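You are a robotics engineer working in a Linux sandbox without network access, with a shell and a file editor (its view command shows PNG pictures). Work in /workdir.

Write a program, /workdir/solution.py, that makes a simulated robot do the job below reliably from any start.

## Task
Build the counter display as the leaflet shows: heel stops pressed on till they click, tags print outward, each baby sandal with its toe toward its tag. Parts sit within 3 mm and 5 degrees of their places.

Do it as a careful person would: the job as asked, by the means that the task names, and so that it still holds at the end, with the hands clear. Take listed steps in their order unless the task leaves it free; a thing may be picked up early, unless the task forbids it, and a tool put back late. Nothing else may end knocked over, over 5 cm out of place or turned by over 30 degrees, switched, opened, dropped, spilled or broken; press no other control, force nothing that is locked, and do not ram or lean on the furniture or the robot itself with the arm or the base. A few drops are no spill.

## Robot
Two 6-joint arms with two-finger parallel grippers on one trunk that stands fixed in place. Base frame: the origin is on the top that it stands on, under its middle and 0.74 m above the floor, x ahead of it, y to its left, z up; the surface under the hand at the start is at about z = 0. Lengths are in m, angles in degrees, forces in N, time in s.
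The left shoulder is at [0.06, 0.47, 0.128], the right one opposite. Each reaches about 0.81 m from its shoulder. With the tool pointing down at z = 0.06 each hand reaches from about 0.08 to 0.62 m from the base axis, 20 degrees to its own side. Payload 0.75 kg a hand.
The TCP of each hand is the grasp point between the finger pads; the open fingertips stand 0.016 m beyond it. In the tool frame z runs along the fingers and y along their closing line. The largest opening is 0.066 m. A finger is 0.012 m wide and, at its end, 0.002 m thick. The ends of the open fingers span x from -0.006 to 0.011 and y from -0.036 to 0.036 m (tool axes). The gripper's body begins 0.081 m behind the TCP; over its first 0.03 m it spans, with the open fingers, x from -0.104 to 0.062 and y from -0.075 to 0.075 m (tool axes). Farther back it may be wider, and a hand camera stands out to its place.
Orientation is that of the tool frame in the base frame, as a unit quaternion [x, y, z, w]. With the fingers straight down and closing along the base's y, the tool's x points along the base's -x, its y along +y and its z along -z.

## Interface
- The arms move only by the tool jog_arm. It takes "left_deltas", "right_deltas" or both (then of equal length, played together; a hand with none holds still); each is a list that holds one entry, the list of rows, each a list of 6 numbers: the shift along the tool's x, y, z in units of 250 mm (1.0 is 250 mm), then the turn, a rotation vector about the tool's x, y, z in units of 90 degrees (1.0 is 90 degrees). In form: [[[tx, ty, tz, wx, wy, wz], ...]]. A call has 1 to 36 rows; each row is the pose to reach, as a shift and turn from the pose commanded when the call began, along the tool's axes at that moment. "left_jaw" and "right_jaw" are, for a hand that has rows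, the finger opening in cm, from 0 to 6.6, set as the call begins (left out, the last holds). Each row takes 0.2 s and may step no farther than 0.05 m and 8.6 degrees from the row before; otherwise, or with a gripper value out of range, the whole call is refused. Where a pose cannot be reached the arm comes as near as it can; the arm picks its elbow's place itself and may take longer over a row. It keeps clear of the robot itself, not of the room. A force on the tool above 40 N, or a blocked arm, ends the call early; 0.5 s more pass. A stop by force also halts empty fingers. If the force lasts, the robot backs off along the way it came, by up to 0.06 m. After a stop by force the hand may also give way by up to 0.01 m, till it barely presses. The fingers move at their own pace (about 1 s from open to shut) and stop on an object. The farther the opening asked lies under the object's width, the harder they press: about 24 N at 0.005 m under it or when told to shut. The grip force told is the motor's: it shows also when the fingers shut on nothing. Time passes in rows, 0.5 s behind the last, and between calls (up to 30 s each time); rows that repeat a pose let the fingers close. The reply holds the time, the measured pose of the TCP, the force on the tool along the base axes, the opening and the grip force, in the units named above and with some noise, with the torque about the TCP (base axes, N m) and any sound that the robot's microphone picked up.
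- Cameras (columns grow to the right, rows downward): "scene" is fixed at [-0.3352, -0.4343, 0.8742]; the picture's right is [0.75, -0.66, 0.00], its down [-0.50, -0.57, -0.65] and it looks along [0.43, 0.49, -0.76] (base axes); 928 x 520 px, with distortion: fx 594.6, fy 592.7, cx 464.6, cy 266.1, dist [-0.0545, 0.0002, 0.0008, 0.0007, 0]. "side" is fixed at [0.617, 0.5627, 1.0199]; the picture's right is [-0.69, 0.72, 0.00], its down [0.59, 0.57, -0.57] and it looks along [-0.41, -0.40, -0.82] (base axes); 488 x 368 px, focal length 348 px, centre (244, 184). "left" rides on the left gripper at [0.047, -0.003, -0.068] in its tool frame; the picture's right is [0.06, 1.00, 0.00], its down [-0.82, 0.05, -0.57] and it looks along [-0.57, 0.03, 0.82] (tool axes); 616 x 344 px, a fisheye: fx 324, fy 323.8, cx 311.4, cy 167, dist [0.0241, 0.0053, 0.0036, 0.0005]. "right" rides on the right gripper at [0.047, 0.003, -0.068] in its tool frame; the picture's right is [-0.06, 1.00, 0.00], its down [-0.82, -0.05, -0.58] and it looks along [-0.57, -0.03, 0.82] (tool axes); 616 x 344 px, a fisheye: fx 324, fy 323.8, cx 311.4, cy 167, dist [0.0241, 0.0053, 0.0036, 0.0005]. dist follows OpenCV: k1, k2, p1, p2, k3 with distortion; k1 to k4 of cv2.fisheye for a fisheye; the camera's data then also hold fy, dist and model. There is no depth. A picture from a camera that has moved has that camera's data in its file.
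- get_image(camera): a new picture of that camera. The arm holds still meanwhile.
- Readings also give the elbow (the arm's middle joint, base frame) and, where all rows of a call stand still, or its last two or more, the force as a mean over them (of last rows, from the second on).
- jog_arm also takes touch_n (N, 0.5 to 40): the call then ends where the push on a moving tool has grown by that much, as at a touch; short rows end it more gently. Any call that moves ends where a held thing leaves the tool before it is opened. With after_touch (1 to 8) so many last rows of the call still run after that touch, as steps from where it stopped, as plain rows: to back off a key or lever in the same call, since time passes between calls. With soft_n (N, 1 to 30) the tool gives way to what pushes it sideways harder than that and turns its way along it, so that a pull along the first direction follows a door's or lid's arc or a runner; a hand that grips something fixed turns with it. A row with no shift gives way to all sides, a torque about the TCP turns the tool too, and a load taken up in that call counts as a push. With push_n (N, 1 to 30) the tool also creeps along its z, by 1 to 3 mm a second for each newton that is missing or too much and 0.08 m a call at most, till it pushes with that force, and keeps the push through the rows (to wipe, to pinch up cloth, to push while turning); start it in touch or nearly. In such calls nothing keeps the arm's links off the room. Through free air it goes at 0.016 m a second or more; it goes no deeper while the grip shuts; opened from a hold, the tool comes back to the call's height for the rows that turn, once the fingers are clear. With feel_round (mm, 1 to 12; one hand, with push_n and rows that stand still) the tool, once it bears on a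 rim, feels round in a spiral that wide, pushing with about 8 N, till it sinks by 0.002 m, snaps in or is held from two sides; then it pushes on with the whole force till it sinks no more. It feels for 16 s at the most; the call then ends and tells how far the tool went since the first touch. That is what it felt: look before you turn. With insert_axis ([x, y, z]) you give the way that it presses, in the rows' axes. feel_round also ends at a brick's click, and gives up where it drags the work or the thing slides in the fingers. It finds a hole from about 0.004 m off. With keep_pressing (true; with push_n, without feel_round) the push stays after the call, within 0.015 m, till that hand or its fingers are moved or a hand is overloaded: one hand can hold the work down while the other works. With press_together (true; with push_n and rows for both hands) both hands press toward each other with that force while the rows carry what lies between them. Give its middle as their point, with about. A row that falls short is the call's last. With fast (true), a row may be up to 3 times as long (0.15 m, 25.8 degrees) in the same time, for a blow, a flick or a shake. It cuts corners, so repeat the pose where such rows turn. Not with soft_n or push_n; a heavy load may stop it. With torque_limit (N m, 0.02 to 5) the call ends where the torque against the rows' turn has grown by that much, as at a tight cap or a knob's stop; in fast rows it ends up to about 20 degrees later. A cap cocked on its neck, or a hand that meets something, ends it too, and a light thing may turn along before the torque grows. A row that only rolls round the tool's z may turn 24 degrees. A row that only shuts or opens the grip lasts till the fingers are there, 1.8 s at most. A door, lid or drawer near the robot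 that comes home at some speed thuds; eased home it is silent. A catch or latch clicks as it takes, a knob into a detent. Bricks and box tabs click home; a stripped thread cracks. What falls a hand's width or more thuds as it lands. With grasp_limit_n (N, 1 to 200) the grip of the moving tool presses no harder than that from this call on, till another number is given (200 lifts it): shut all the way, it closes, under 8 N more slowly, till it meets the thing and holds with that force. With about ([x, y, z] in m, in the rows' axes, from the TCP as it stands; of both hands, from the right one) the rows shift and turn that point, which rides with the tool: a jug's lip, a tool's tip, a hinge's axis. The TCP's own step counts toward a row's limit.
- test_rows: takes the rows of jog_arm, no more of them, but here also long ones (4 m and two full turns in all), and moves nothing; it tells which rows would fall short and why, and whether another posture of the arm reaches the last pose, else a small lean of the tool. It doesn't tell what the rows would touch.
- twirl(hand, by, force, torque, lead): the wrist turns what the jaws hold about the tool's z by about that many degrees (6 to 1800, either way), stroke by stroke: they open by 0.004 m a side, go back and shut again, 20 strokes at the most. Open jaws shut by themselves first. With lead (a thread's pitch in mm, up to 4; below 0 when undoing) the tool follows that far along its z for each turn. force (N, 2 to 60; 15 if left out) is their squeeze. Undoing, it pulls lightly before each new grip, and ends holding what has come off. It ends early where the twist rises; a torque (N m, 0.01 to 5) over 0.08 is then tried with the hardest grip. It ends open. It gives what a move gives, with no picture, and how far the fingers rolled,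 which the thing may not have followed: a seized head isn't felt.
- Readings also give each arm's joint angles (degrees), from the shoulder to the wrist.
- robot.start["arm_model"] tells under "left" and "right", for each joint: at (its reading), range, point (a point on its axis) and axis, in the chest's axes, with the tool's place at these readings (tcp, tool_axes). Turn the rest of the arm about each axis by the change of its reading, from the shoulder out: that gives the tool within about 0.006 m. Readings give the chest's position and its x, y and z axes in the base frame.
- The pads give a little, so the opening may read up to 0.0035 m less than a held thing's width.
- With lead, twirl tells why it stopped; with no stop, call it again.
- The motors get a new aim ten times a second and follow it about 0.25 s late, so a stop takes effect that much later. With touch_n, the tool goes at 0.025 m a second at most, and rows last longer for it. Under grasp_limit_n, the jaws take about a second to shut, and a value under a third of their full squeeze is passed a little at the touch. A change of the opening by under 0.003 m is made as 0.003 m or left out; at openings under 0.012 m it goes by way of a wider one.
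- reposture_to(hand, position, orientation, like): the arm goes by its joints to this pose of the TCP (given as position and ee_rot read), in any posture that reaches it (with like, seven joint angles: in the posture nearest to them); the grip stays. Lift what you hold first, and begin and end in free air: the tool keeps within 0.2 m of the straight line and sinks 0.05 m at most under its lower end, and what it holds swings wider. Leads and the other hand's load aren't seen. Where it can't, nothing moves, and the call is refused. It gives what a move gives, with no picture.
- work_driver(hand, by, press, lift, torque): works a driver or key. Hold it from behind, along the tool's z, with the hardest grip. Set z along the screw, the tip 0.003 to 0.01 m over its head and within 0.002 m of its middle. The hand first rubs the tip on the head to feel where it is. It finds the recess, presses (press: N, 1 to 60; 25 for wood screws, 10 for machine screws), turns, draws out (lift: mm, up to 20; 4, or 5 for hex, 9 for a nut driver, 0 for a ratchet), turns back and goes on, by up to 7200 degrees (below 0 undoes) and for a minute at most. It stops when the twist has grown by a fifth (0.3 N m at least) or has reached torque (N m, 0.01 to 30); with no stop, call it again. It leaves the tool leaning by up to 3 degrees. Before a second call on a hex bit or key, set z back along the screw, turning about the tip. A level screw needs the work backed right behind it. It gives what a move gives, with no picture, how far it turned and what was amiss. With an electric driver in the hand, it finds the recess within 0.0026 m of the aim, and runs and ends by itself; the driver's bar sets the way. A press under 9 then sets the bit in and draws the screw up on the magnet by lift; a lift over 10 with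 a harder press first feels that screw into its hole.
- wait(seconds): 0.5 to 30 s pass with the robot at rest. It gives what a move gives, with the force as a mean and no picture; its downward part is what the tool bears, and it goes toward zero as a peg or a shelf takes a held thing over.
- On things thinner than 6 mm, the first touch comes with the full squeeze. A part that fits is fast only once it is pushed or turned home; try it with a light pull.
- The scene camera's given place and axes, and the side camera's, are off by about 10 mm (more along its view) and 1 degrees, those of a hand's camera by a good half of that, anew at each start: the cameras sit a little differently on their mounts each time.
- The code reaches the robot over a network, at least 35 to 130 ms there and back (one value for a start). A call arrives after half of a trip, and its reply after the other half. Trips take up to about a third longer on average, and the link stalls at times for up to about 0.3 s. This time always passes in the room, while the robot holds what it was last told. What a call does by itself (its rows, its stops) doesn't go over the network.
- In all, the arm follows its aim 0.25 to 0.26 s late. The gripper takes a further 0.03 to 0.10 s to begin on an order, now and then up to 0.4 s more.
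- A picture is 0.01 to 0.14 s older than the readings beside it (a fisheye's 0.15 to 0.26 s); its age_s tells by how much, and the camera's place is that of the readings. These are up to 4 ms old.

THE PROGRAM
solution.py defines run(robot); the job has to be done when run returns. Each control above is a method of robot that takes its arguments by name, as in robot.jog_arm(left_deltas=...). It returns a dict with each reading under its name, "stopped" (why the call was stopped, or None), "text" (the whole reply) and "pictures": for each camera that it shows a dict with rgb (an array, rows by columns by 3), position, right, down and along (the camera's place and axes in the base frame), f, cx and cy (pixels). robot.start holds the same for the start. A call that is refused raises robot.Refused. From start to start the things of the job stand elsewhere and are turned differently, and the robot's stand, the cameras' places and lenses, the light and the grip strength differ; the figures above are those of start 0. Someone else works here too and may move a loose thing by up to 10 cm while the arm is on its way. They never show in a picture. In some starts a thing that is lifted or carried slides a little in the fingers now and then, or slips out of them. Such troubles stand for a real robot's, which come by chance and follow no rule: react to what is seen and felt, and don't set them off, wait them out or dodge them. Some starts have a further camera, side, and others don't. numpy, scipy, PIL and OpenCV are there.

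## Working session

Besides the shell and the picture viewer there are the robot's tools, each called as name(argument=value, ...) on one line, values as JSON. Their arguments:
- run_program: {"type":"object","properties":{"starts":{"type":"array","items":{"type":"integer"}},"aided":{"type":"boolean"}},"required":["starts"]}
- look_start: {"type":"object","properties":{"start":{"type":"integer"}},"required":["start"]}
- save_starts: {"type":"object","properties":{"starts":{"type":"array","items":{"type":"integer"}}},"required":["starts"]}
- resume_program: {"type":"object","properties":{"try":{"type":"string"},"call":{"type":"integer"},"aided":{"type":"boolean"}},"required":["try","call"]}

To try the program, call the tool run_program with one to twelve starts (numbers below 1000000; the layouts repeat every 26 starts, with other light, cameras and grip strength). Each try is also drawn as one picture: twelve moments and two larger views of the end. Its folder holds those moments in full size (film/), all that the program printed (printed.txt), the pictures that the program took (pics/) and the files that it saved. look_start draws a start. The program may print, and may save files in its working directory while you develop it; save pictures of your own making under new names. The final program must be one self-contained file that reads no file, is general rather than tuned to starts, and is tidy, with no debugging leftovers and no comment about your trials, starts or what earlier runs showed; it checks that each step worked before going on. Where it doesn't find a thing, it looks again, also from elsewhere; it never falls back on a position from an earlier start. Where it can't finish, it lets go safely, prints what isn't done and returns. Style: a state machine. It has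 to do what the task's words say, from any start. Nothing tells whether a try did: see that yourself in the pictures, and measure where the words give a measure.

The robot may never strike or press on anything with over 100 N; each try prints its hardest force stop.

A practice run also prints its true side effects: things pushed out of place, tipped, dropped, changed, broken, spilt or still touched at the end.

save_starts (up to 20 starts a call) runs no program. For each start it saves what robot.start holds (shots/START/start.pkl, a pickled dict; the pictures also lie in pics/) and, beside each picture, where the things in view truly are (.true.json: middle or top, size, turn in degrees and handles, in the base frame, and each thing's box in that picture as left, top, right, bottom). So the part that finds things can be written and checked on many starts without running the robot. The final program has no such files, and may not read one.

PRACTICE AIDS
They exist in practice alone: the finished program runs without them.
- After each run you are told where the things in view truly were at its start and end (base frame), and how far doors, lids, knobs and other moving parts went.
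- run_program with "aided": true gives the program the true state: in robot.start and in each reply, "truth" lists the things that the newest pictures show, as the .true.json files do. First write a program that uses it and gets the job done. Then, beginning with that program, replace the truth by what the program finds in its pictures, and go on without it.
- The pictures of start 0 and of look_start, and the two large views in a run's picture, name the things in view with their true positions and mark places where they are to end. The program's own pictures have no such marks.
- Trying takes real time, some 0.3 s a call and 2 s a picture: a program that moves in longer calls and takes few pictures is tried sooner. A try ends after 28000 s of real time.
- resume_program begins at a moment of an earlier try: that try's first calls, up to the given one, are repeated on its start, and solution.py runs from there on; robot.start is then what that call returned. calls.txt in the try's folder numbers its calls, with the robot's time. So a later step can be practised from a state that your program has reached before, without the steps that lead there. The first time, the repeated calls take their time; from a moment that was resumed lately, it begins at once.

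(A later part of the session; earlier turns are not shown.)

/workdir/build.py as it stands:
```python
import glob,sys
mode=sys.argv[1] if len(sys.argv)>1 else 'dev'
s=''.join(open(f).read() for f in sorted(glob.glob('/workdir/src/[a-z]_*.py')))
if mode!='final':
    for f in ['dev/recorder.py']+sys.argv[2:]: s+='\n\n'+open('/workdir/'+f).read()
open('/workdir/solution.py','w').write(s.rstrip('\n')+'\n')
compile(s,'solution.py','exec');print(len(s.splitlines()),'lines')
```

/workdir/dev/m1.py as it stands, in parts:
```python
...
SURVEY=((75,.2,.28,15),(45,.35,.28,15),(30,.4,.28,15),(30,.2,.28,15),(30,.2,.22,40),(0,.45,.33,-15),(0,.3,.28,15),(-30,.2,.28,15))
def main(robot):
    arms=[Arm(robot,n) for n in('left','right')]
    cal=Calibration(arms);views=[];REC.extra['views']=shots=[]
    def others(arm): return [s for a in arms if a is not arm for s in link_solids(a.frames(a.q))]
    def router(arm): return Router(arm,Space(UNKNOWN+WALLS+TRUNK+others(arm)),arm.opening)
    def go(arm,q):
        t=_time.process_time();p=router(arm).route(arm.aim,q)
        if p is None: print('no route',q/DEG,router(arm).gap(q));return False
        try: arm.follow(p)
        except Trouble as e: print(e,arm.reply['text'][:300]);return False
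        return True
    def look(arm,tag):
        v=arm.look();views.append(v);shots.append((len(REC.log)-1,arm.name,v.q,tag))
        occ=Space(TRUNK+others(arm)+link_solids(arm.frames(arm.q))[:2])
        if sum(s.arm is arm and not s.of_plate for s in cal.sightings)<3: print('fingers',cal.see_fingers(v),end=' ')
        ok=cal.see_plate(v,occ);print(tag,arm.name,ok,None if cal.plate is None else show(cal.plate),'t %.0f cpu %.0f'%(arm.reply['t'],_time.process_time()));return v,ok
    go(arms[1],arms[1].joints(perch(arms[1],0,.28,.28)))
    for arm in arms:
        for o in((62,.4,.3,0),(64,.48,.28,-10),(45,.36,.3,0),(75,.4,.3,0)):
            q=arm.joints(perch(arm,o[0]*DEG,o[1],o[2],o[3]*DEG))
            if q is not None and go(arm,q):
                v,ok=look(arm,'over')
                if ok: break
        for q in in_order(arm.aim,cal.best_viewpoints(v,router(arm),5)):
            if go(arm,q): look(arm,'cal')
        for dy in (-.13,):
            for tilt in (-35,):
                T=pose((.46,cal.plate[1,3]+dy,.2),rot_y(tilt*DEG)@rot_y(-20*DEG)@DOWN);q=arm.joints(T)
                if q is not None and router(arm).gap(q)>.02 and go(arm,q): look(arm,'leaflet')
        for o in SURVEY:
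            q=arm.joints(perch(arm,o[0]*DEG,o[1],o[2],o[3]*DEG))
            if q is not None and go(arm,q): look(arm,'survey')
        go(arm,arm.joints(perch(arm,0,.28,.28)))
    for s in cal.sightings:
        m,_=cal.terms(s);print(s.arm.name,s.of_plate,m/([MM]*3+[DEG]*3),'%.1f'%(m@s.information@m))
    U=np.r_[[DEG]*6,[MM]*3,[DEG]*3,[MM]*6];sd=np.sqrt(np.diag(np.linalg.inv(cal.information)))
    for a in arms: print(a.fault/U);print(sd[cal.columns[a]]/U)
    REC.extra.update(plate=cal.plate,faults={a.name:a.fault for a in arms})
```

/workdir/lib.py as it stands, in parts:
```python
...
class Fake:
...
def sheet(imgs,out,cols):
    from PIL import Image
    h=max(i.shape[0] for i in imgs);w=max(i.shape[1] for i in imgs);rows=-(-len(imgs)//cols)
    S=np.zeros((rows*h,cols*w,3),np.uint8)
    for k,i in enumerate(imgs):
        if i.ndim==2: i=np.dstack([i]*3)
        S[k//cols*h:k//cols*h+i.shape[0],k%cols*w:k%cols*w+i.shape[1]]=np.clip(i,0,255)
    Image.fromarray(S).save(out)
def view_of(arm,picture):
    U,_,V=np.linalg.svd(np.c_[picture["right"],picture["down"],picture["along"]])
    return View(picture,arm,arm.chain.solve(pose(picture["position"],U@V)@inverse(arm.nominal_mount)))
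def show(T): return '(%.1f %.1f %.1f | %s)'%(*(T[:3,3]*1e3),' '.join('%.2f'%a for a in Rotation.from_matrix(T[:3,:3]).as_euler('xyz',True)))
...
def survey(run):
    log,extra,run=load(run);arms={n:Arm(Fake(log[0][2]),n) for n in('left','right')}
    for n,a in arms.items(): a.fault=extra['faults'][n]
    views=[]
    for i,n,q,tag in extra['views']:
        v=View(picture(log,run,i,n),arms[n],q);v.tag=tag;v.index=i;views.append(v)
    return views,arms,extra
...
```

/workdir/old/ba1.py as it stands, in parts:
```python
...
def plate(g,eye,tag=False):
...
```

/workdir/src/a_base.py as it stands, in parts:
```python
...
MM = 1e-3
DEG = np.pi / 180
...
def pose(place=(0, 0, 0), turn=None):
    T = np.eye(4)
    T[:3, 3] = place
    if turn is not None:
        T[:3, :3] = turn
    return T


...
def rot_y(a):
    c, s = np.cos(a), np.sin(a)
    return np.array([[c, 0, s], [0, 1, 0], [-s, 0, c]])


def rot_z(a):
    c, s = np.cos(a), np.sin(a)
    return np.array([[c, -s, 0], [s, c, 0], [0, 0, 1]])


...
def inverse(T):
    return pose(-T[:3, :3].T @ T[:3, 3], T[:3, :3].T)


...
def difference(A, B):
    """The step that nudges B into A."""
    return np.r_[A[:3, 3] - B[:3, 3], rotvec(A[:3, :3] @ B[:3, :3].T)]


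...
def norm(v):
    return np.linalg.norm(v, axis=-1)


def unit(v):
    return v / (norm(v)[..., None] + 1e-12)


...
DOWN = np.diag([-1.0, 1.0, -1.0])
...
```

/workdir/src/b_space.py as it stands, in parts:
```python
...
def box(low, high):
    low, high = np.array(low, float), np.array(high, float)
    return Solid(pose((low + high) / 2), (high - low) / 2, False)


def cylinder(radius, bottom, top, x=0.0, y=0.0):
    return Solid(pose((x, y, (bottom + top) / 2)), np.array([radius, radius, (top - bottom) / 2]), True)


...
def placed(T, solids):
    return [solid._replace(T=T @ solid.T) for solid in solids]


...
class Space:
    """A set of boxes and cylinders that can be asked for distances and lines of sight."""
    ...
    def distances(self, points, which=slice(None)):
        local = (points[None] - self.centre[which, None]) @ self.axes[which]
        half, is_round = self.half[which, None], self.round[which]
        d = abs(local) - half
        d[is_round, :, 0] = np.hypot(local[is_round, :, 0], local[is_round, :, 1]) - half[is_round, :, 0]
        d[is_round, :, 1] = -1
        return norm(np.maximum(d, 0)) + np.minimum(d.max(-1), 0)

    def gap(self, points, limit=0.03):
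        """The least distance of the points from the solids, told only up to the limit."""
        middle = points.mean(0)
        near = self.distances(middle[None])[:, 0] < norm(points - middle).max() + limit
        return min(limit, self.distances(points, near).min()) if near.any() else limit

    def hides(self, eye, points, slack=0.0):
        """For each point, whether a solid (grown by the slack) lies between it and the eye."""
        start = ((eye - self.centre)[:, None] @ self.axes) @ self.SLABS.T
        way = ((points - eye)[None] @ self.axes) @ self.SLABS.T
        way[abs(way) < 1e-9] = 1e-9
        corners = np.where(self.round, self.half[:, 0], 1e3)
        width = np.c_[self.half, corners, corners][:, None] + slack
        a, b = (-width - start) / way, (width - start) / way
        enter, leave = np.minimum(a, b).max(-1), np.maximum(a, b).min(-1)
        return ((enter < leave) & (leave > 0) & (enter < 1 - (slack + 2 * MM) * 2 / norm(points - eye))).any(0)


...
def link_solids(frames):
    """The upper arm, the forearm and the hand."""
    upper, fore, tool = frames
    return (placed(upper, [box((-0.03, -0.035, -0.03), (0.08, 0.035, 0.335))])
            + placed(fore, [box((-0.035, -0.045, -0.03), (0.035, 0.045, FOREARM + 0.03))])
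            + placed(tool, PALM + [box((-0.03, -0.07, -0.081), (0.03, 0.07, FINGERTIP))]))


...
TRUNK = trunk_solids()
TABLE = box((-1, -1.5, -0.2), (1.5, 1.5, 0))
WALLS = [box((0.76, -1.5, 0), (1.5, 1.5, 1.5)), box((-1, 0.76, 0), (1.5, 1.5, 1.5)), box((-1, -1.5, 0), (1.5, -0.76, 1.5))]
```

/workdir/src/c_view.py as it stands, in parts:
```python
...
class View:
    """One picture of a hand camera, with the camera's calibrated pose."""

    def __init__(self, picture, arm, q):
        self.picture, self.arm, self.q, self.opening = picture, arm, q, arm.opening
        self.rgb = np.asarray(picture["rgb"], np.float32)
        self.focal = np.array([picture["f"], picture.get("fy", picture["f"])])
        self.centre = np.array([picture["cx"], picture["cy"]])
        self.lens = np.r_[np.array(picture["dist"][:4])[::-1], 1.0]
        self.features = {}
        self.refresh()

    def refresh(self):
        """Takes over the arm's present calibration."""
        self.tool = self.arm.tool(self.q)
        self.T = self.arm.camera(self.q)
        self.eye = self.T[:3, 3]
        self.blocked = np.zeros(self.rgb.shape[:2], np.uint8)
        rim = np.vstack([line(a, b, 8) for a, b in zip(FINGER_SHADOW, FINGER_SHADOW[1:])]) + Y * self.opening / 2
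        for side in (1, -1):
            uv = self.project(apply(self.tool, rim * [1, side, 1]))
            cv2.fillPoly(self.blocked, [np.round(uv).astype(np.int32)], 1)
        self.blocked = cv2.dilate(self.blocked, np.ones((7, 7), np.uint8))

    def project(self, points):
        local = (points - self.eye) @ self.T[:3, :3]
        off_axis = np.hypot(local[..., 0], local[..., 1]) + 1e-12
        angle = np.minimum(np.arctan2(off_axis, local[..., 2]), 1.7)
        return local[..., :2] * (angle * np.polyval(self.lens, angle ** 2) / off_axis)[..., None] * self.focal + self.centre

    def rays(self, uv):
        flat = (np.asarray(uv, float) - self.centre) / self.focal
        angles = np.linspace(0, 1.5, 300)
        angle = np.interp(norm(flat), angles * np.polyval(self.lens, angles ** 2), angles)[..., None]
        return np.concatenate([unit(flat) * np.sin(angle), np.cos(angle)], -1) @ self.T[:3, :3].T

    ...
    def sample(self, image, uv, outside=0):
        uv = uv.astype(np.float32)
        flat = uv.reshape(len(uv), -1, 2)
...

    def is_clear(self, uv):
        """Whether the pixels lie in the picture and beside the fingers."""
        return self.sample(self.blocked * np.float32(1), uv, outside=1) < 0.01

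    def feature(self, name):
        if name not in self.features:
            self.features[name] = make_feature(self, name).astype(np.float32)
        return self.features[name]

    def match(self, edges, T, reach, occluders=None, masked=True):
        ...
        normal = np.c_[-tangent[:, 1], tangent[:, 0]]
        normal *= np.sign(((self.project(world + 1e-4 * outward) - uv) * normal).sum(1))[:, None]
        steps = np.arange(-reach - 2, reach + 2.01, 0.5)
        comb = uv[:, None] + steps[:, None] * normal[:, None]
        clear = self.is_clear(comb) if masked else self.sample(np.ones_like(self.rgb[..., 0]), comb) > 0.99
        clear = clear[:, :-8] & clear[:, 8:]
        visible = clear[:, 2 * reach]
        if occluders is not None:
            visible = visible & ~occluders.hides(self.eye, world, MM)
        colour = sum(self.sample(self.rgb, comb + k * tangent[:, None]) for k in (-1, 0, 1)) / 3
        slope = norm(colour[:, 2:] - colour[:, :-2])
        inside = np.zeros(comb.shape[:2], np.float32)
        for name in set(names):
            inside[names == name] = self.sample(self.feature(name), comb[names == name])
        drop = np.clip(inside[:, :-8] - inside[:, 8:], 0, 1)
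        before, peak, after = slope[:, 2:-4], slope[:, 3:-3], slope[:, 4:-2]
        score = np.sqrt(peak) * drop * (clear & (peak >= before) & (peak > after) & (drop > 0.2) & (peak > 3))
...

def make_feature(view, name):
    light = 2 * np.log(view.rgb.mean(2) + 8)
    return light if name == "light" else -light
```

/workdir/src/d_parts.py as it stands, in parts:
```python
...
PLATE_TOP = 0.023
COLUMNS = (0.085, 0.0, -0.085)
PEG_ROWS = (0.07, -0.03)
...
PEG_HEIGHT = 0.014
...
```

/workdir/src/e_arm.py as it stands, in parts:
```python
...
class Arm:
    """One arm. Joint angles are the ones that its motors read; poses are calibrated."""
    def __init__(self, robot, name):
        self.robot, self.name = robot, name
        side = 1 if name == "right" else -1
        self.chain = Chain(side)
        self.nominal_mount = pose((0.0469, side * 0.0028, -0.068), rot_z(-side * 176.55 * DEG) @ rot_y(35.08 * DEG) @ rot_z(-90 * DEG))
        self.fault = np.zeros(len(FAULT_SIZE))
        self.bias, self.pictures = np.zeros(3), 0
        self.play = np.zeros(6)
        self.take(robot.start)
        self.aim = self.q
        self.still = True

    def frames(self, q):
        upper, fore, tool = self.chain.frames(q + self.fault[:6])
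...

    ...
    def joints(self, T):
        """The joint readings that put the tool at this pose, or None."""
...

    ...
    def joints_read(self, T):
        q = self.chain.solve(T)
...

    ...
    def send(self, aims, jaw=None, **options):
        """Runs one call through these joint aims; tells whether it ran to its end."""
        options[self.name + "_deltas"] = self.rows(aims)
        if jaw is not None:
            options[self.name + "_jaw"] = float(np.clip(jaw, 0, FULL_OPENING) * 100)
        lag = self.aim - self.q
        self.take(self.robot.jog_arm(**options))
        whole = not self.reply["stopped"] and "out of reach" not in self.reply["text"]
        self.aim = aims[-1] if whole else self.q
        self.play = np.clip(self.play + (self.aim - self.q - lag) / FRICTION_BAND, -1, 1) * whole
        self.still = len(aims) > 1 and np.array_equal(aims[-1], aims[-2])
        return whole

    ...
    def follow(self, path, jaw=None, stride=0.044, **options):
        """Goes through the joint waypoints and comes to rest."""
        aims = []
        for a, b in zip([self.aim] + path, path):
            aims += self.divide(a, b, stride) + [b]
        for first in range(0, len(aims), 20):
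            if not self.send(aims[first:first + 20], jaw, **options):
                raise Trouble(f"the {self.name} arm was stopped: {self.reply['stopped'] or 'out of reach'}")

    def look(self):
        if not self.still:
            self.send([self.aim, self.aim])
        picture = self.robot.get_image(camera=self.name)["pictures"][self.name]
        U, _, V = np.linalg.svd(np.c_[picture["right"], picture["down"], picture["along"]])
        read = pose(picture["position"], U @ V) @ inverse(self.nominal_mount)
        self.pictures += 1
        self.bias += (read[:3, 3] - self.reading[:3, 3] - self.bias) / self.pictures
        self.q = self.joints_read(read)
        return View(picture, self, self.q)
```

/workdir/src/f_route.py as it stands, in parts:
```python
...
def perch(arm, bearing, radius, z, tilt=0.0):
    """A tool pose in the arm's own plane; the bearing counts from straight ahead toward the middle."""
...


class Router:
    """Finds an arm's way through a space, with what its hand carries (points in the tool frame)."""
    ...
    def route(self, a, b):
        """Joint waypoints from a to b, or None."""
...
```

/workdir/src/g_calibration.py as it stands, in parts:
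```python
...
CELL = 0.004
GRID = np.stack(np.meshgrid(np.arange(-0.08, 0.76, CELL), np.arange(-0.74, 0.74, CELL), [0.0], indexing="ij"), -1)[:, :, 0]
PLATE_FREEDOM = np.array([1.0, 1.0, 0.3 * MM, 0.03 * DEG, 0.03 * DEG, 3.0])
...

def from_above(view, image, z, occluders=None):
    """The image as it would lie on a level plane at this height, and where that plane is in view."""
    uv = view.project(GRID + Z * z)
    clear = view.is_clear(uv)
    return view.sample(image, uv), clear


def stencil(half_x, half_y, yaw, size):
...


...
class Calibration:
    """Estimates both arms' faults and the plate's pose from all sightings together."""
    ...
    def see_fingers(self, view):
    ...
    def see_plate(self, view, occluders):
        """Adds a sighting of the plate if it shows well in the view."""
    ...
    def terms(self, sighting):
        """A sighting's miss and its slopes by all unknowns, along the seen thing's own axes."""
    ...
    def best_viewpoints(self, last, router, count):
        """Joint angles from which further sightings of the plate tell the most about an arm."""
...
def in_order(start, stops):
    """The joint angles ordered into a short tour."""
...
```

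View /workdir/v/a.png

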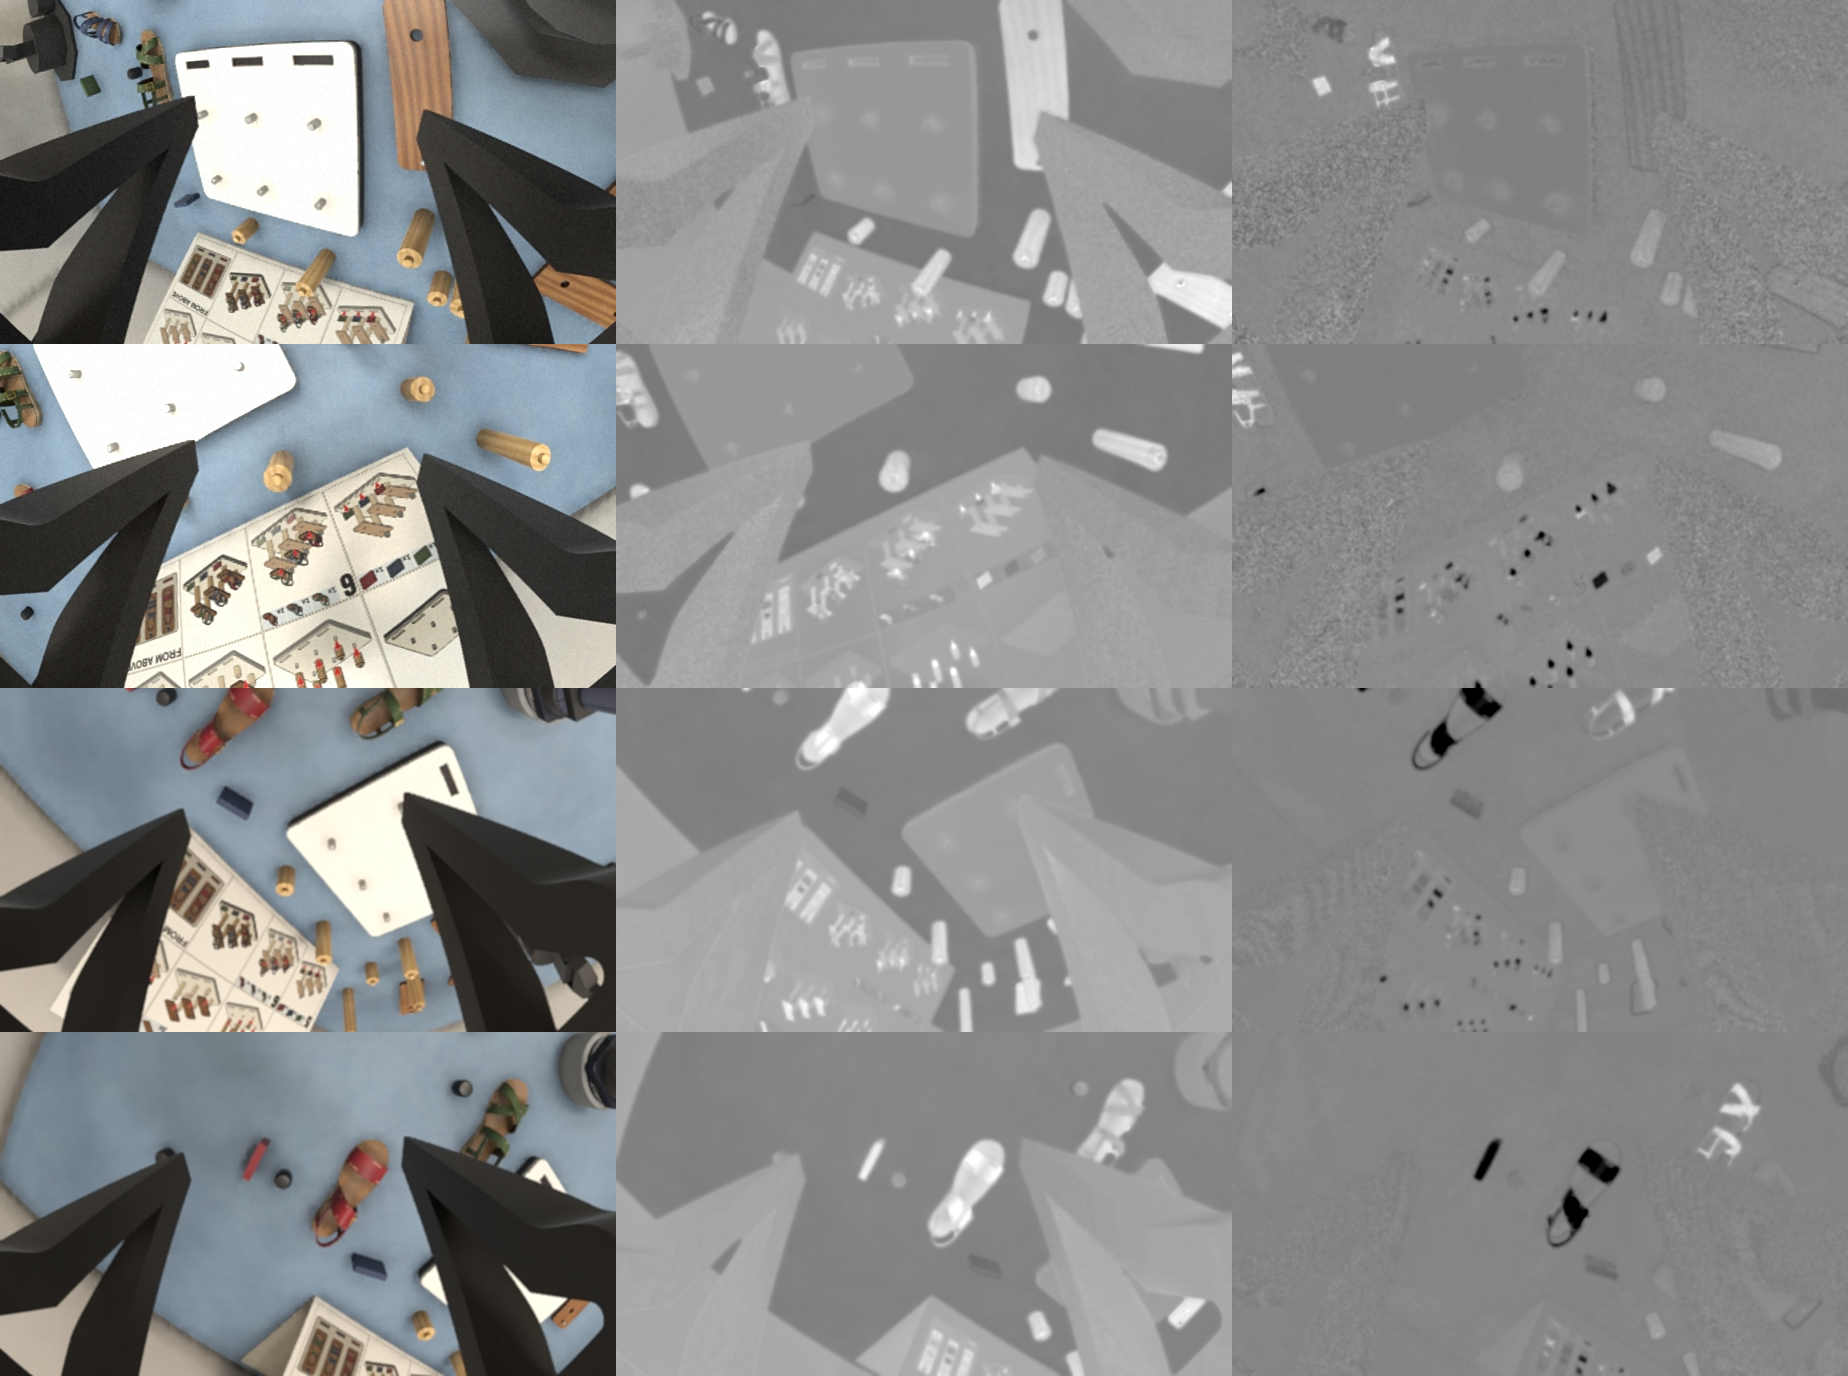

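```bash
cd /workdir && python3 - <<'E'
p='src/b_space.py';s=open(p).read()
a=s.index('    def hides(');b=s.index('FULL_OPENING')
s=s[:a]+'''    def depth(self, eye, rays, slack=0.0):
        """How far each ray runs from the eye before it meets a solid, grown by the slack."""
        start = ((eye - self.centre)[:, None] @ self.axes) @ self.SLABS.T
        way = (rays[None] @ self.axes) @ self.SLABS.T
        way[abs(way) < 1e-9] = 1e-9
        corners = np.where(self.round, self.half[:, 0], 1e3)
        width = np.c_[self.half, corners, corners][:, None] + slack
        a, b = (-width - start) / way, (width - start) / way
        enter, leave = np.minimum(a, b).max(-1), np.maximum(a, b).min(-1)
        return np.where((enter < leave) & (enter > 0), enter, 9.0).min(0, initial=9.0)

    def hides(self, eye, points):
        return self.depth(eye, unit(points - eye), MM) < norm(points - eye) - 6 * MM


'''+s[b:]
s=s.replace('''WALLS = [box((0.76, -1.5, 0), (1.5, 1.5, 1.5)), box((-1, 0.76, 0), (1.5, 1.5, 1.5)), box((-1, -1.5, 0), (1.5, -0.76, 1.5))]
''','')
open(p,'w').write(s)
p='src/c_view.py';s=open(p).read()
s=s.replace("occluders.hides(self.eye, world, MM)","occluders.hides(self.eye, world)")
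s=s.replace('''    def __init__(self, picture, arm, q):
        self.picture, self.arm, self.q, self.opening = picture, arm, q, arm.opening
''','''    def __init__(self, picture, arm, q):
        self.picture, self.arm, self.q, self.opening = picture, arm, q, arm.opening
        self.robot_shape = []
''')
s=s.replace('''        self.blocked = np.zeros(self.rgb.shape[:2], np.uint8)
''','''        blocked = np.zeros(self.rgb.shape[:2], np.uint8)
''').replace("cv2.fillPoly(self.blocked,","cv2.fillPoly(blocked,").replace("self.blocked = cv2.dilate(self.blocked, np.ones((7, 7), np.uint8))","self.blocked = cv2.dilate(blocked, np.ones((7, 7), np.uint8)).astype(np.float32)").replace("self.blocked * np.float32(1)","self.blocked")
s=s.replace('''    def feature(self, name):''','''    def depth_image(self, space, slack):
        height, width = self.rgb.shape[:2]
        uv = np.stack(np.meshgrid(np.arange(1.5, width, 4), np.arange(1.5, height, 4)), -1)
        depth = space.depth(self.eye, self.rays(uv.reshape(-1, 2)), slack).reshape(uv.shape[:2])
        return cv2.resize(depth.astype(np.float32), (width, height), interpolation=cv2.INTER_NEAREST)

    def feature(self, name):''').replace("make_feature(self, name)","FEATURES[name](self.feature, self)")
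a=s.index('def make_feature')
s=s[:a]+'''def colour_axes(rgb):
    """Lightness, warmth (red against blue) and greenness, as logarithms."""
    r, g, b = np.moveaxis(np.log(rgb + 8), -1, 0)
    return np.stack([np.log(rgb.mean(-1) + 8), r - b, g - (r + b) / 2], -1)


def table_colour(view):
    """The colour of the large cool-toned surface in a picture."""
    colours = colour_axes(cv2.GaussianBlur(view.rgb, (0, 0), 2))[view.blocked == 0]
    colours = colours[colours[:, 0] > np.percentile(colours[:, 0], 90) - 1.0]
    return np.median(colours[colours[:, 1] < np.percentile(colours[:, 1], 5) + 0.1], 0)


def ramp(values, low, high):
    return np.clip((values - low) / (high - low), 0, 1)


FEATURES = {
    "colour": lambda f, view: colour_axes(cv2.GaussianBlur(view.rgb, (0, 0), 0.7)) - view.arm.table_colour,
    "light": lambda f, view: 2 * np.log(view.rgb.mean(2) + 8),
    "dark": lambda f, view: -f("light"),
    "lightness": lambda f, view: f("colour")[..., 0],
    "warmth": lambda f, view: f("colour")[..., 1],
    "greenness": lambda f, view: f("colour")[..., 2],
    "table": lambda f, view: ramp(f("warmth"), 0.2, 0.12) * ramp(f("lightness"), -0.6, -0.4) * ramp(f("lightness"), 0.45, 0.3),
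}


'''
open(p,'w').write(s)
p='src/e_arm.py';s=open(p).read()
s=s.replace('''        self.aim = self.q
        self.still = True
''','''        self.aim = self.q
        self.rested = True
        self.table_colour = table_colour(View(robot.start["pictures"][name], self, self.q))
''').replace("self.still = len(aims) > 1 and np.array_equal(aims[-1], aims[-2])","self.rested = len(aims) > 2 and np.array_equal(aims[-1], aims[-3])")
s=s.replace('''        for first in range(0, len(aims), 20):
            if not self.send(aims[first:first + 20], jaw, **options):''','''        aims += [aims[-1]] * 2
        for part in np.array_split(aims, 1 + len(aims) // 30):
            if not self.send(list(part), jaw, **options):''')
a=s.index('    def look(self)')
s=s[:a]+'''    def look(self):
        """A picture, taken again if the joints were still creeping."""
        for _ in range(3):
            if not self.rested:
                self.send([self.aim] * 3)
            picture = self.robot.get_image(camera=self.name)["pictures"][self.name]
            U, _, V = np.linalg.svd(np.c_[picture["right"], picture["down"], picture["along"]])
            read = pose(picture["position"], U @ V) @ inverse(self.nominal_mount)
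            self.rested = norm(difference(read, self.reading)[3:]) < 0.06 * DEG
            if self.rested:
                self.pictures += 1
                self.bias += (read[:3, 3] - self.reading[:3, 3] - self.bias) / self.pictures
                break
        self.q = self.joints_read(read)
        return View(picture, self, self.q)


'''
open(p,'w').write(s)
p='src/g_calibration.py';s=open(p).read()
s=s.replace('''def from_above(view, image, z, occluders=None):
    """The image as it would lie on a level plane at this height, and where that plane is in view."""
    uv = view.project(GRID + Z * z)
    clear = view.is_clear(uv)
    return view.sample(image, uv), clear
''','''def from_above(view, image, z, depth=None):
    """The image as it would lie on a level plane at this height, and where that plane is in view."""
    uv = view.project(GRID + Z * z)
    clear = view.is_clear(uv)
    if depth is not None:
        clear &= view.sample(depth, uv) > norm(GRID + Z * z - view.eye)
    return view.sample(image, uv), clear
''').replace("np.arange(-0.74, 0.74, CELL)","np.arange(-0.8, 0.8, CELL)")
open(p,'w').write(s)
E
cat > src/h_room.py <<'E'
# ---------------------------------------------------------------- the room

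LEAFLET_HALF_WIDTH, LEAFLET_HALF_DEPTH, LEAFLET_HEIGHT = 0.21, 0.097, 0.283
PARTS_ZONE = box((-1, -1, 0), (1, 1, 0.125))
LEAFLET_ZONE = box((0.5, -1, 0), (1, 1, 0.3))


def leaflet_solids():
    """The folded card in its own frame, on the table under its ridge."""
    lean, length = np.arctan2(LEAFLET_HALF_DEPTH, LEAFLET_HEIGHT), np.hypot(LEAFLET_HALF_DEPTH, LEAFLET_HEIGHT)
    panel = [box((-0.002, -LEAFLET_HALF_WIDTH, 0), (0.04, LEAFLET_HALF_WIDTH, length))]
    return [solid for turn in (0, np.pi)
            for solid in placed(pose(turn=rot_z(turn)) @ pose(-X * LEAFLET_HALF_DEPTH, rot_y(lean)), panel)] + [
        box((-0.07, -LEAFLET_HALF_WIDTH, 0), (0.07, LEAFLET_HALF_WIDTH, 0.08))]


class Room:
    """Where the table was seen bare. Walls are taken to stand wherever the table seen so far ends."""

    def __init__(self):
        self.bare, self.seen, self.covered = np.zeros((3,) + GRID.shape[:2])
        self.back, self.left, self.right = 0.6, 0.57, -0.57
        self.leaflet = None

    def walls(self):
        return [box((self.back, -2, 0), (2, 2, 2)), box((-2, self.left, 0), (2, 2, 2)), box((-2, -2, 0), (2, self.right, 2))]

    def solids(self):
        return self.walls() + ([LEAFLET_ZONE] if self.leaflet is None else placed(self.leaflet, leaflet_solids()))

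    @staticmethod
    def is_steep(view, points):
        distance = norm(points - view.eye)
        return (distance < 0.55) & (view.eye[2] > 0.62 * distance)

    def add(self, view):
        table, clear = from_above(view, view.feature("table"), 0.0, view.depth_image(Space(view.robot_shape), 0.01))
        clear &= view.eye[2] > 0.3 * norm(GRID - view.eye)
        self.seen += clear
        self.bare += clear * table
        inner = cv2.erode(clear.astype(np.uint8), np.ones((11, 11), np.uint8)) > 0
        self.covered += inner & self.is_steep(view, GRID)
        bare = cv2.morphologyEx((self.bare > 0.7).astype(np.uint8), cv2.MORPH_OPEN, np.ones((7, 7), np.uint8))
        _, labels, stats, _ = cv2.connectedComponentsWithStats(bare)
        cells = GRID[(bare > 0) & (stats[labels, cv2.CC_STAT_AREA] > 500) & (GRID[..., 0] > 0.05)]
        if len(cells) > 500:
            x, y = np.sort(cells[:, 0]), np.sort(cells[:, 1])
            self.back, self.left, self.right = max(0.6, x[-20]), max(0.57, y[-20]), min(-0.57, y[20])

    def find_leaflet(self, plate):
        """Fits the leaflet's footprint to the gap in the bare table beyond the plate."""
        bare = np.minimum(self.bare, 1).astype(np.float32)
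        taken = ((self.seen > 0) - bare).astype(np.float32)
        ahead = GRID[..., 0] > plate[0, 3] + 0.15
        best = []
        for yaw in np.arange(-20, 21, 2) * DEG:
            inner = stencil(LEAFLET_HALF_DEPTH, LEAFLET_HALF_WIDTH, yaw, 66)
            ring = stencil(LEAFLET_HALF_DEPTH + 0.016, LEAFLET_HALF_WIDTH + 0.016, yaw, 66) - inner
            rim = inner - stencil(LEAFLET_HALF_DEPTH - 0.016, LEAFLET_HALF_WIDTH - 0.016, yaw, 66)
            score = (cv2.filter2D(bare, -1, ring - 2 * inner) + 0.3 * cv2.filter2D(taken, -1, rim)) / ring.sum() * ahead
            at = np.unravel_index(np.argmax(score), score.shape)
            best.append((score[at], pose(GRID[at], rot_z(yaw))))
        score, T = max(best, key=lambda entry: entry[0])
        self.leaflet = T if score > 0.5 else None
        return score

    def wanted(self, plate):
        """Spots on the table where a part could lie, and what a further view of each is worth."""
        spots, covered = GRID[::6, ::6].reshape(-1, 3), self.covered[::6, ::6].ravel()
        keep = ((spots[:, 0] > -0.03) & (spots[:, 0] < self.back + 0.02) & (spots[:, 1] < self.left + 0.02)
                & (spots[:, 1] > self.right - 0.02))
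        taken = TRUNK + placed(plate, PLATE_SOLIDS[:1]) + ([] if self.leaflet is None else placed(self.leaflet, leaflet_solids()))
        keep &= Space(taken).distances(spots + Z * 0.01).min(0) > 0.015
        return spots[keep], np.array([1.0, 0.35, 0.05, 0.0])[np.minimum(covered[keep], 3).astype(int)]


def lookouts(last):
    """The views that an arm could take from high above the table."""
    arm, views = last.arm, []
    for bearing in np.arange(-45, 121, 15) * DEG:
        for radius, z, tilt in ((0.2, 0.28, 15), (0.2, 0.22, 40), (0.3, 0.28, 15), (0.4, 0.28, 15), (0.36, 0.3, 0), (0.45, 0.32, -15)):
            for roll in (0, -60, 60) if bearing < 20 * DEG else (0,):
                q = arm.joints(perch(arm, bearing, radius, z, tilt * DEG) @ pose(turn=rot_z(roll * DEG)))
                if q is not None:
                    views.append(q)
    return views


def shown(last, q, spots, space):
    """Which spots a picture from these joint angles would show well."""
    view = View(last.picture, last.arm, q)
    uv = view.project(spots[:, None] + 0.02 * np.array([X, -X, Y, -Y, 2 * Z]))
    return view.is_clear(uv).all(1) & Room.is_steep(view, spots) & ~space.hides(view.eye, spots + Z * 0.01)


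E
cat >> src/d_parts.py <<'E'
PLATE_SOLIDS = [box((-0.115, -0.13, 0), (0.115, 0.13, PLATE_TOP))] + [
    cylinder(0.005, PLATE_TOP, PLATE_TOP + PEG_HEIGHT, x, y) for x in PEG_ROWS for y in COLUMNS]


E
python3 - <<'E'
s=open('/workdir/dev/m1.py').read()
a=s.index('def main');b=s.index('    for s in cal.sightings')
s='''def main(robot):
    arms=[Arm(robot,n) for n in('left','right')]
    cal=Calibration(arms);room=Room();views=[];REC.extra['views']=shots=[]
    def others(arm): return [s for a in arms if a is not arm for s in link_solids(a.frames(a.q))]
    def router(arm): return Router(arm,Space([PARTS_ZONE]+room.solids()+TRUNK+others(arm)),arm.opening)
    def go(arm,q):
        t=_time.process_time();p=router(arm).route(arm.aim,q)
        if p is None: print('no route',q/DEG,router(arm).gap(q));return False
        try: arm.follow(p)
        except Trouble as e: print(e,arm.reply['text'][:100]);return False
        return True
    def look(arm,tag):
        v=arm.look();views.append(v);shots.append((len(REC.log)-1,arm.name,v.q,tag))
        v.robot_shape=TRUNK+others(arm)+link_solids(arm.frames(arm.q))[:2]
        REC.extra.setdefault('shapes',[]).append([tuple(s) for s in v.robot_shape])
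        if sum(s.arm is arm and not s.of_plate for s in cal.sightings)<3 and not cal.see_fingers(v): print('no fingers')
        ok=cal.see_plate(v,Space(v.robot_shape))
        if not ok and tag!='survey' and tag!='leaflet': print('no plate',tag,arm.name)
        if tag=='survey': room.add(v)
        return v,ok
    def park(arm): go(arm,arm.joints(perch(arm,12*DEG,.28,.28)))
    park(arms[1])
    for arm in arms:
        for o in((62,.36,.3,0),(64,.48,.28,-10),(45,.36,.3,0),(75,.4,.3,0)):
            q=arm.joints(perch(arm,o[0]*DEG,o[1],o[2],o[3]*DEG))
            if q is not None and go(arm,q):
                v,ok=look(arm,'over')
                if ok: break
        for q in in_order(arm.aim,cal.best_viewpoints(v,router(arm),5)):
            if go(arm,q): look(arm,'cal')
        for w in views:
            if w.arm is arm: w.refresh();room.add(w)
        room.find_leaflet(cal.plate)
        qs=lookouts(v);spots=room.wanted(cal.plate)[0]
        for _ in range(10):
            spots,worth=room.wanted(cal.plate);r=router(arm);worth=worth*(spots[:,1]*arm.chain.side<.05 if arm is arms[0] else 1)
            sp=Space(TRUNK+room.solids()[3:]*(room.leaflet is not None));k=worth>0
            gains=[(shown(v,q,spots[k],sp)@worth[k]/(1+.3*abs(q-arm.aim).max()) if r.gap(q)>.03 else 0) for q in qs]
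            if max(gains)<6: break
            q=qs.pop(int(np.argmax(gains)))
            if go(arm,q): look(arm,'survey')
        sc=room.find_leaflet(cal.plate)
        if room.leaflet is not None and arm is arms[1]:
            for dx,z,tilt,yaw in((-.13,.1,-25,30),(-.15,.15,-15,30),(-.17,.16,-20,40),(-.18,.19,-10,40)):
                T=room.leaflet@pose((dx,-.16,z),rot_z(yaw*DEG)@rot_y(tilt*DEG)@DOWN);q=arm.joints(T)
                if q is not None and router(arm).gap(q)>.012 and go(arm,q): look(arm,'leaflet');break
        park(arm)
    c=np.array([(lambda m:m@s.information@m)(cal.terms(s)[0]) for s in cal.sightings if s.of_plate])
    print('plate',show(cal.plate),'walls %.3f %.3f %.3f'%(room.back,room.left,room.right),'leaflet %.2f'%sc,room.leaflet is not None and show(room.leaflet))
    print('n',len(views),'retakes',sum(l[0]=='get_image' for l in REC.log)-len(views),'chi',np.round(c).astype(int),'cpu %.0f'%_time.process_time())
    REC.extra.update(plate=cal.plate,faults={a.name:a.fault for a in arms},leaflet=room.leaflet,colours={a.name:a.table_colour for a in arms})
'''
open('/workdir/dev/m1.py','w').write(s)
E
python3 build.py dev dev/m1.py; cat > t3.py <<'E'
exec(open('lib.py').read())
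ims=[]
for r in('009_start0','009_start1'):
    views,arms,extra=survey(r);room=Room()
    for k,v in enumerate(views):
        v.robot_shape=TRUNK;t=time.time();room.add(v)
        if k in(5,13,len(views)-1):print(time.time()-t,room.back,room.left,room.right,room.find_leaflet(extra['plate']),room.leaflet is not None and show(room.leaflet))
    ims.append(cv2.resize(np.minimum(room.bare,1)[::-1,::-1]*200+50*(room.seen>0)[::-1,::-1],None,fx=2,fy=2))
    t=time.time();qs=lookouts(v);spots,w=room.wanted(extra['plate']);[shown(v,q,spots,Space(TRUNK)) for q in qs];print(len(qs),time.time()-t)
sheet(ims,'v/a.png',2)
ims=[]
for s in range(26):
    st=start(s)
    for n in('left','right'):
        arm=Arm(Fake(st),n);v=view_of(arm,st['pictures'][n]);ims.append(cv2.resize(v.rgb*(1-.8*v.feature('table'))[...,None],None,fx=.35,fy=.35))
sheet(ims,'v/b.png',8)
E
python3 t3.py
```

```text
1066 linesTraceback (most recent call last):
  File "/workdir/t3.py", line 4, in <module>
    views,arms,extra=survey(r);room=Room()
                     ~~~~~~^^^
  File "<string>", line 34, in survey
  File "/workdir/src/e_arm.py", line 26, in __init__
    self.table_colour = table_colour(View(robot.start["pictures"][name], self, self.q))
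                                     ~~~~^^^^^^^^^^^^^^^^^^^^^^^^^^^^^^^^^^^^^^^^^^^^^
  File "/workdir/src/c_view.py", line 55, in __init__
    self.rgb = np.asarray(picture["rgb"], np.float32)
                          ~~~~~~~^^^^^^^
KeyError: 'rgb'
```

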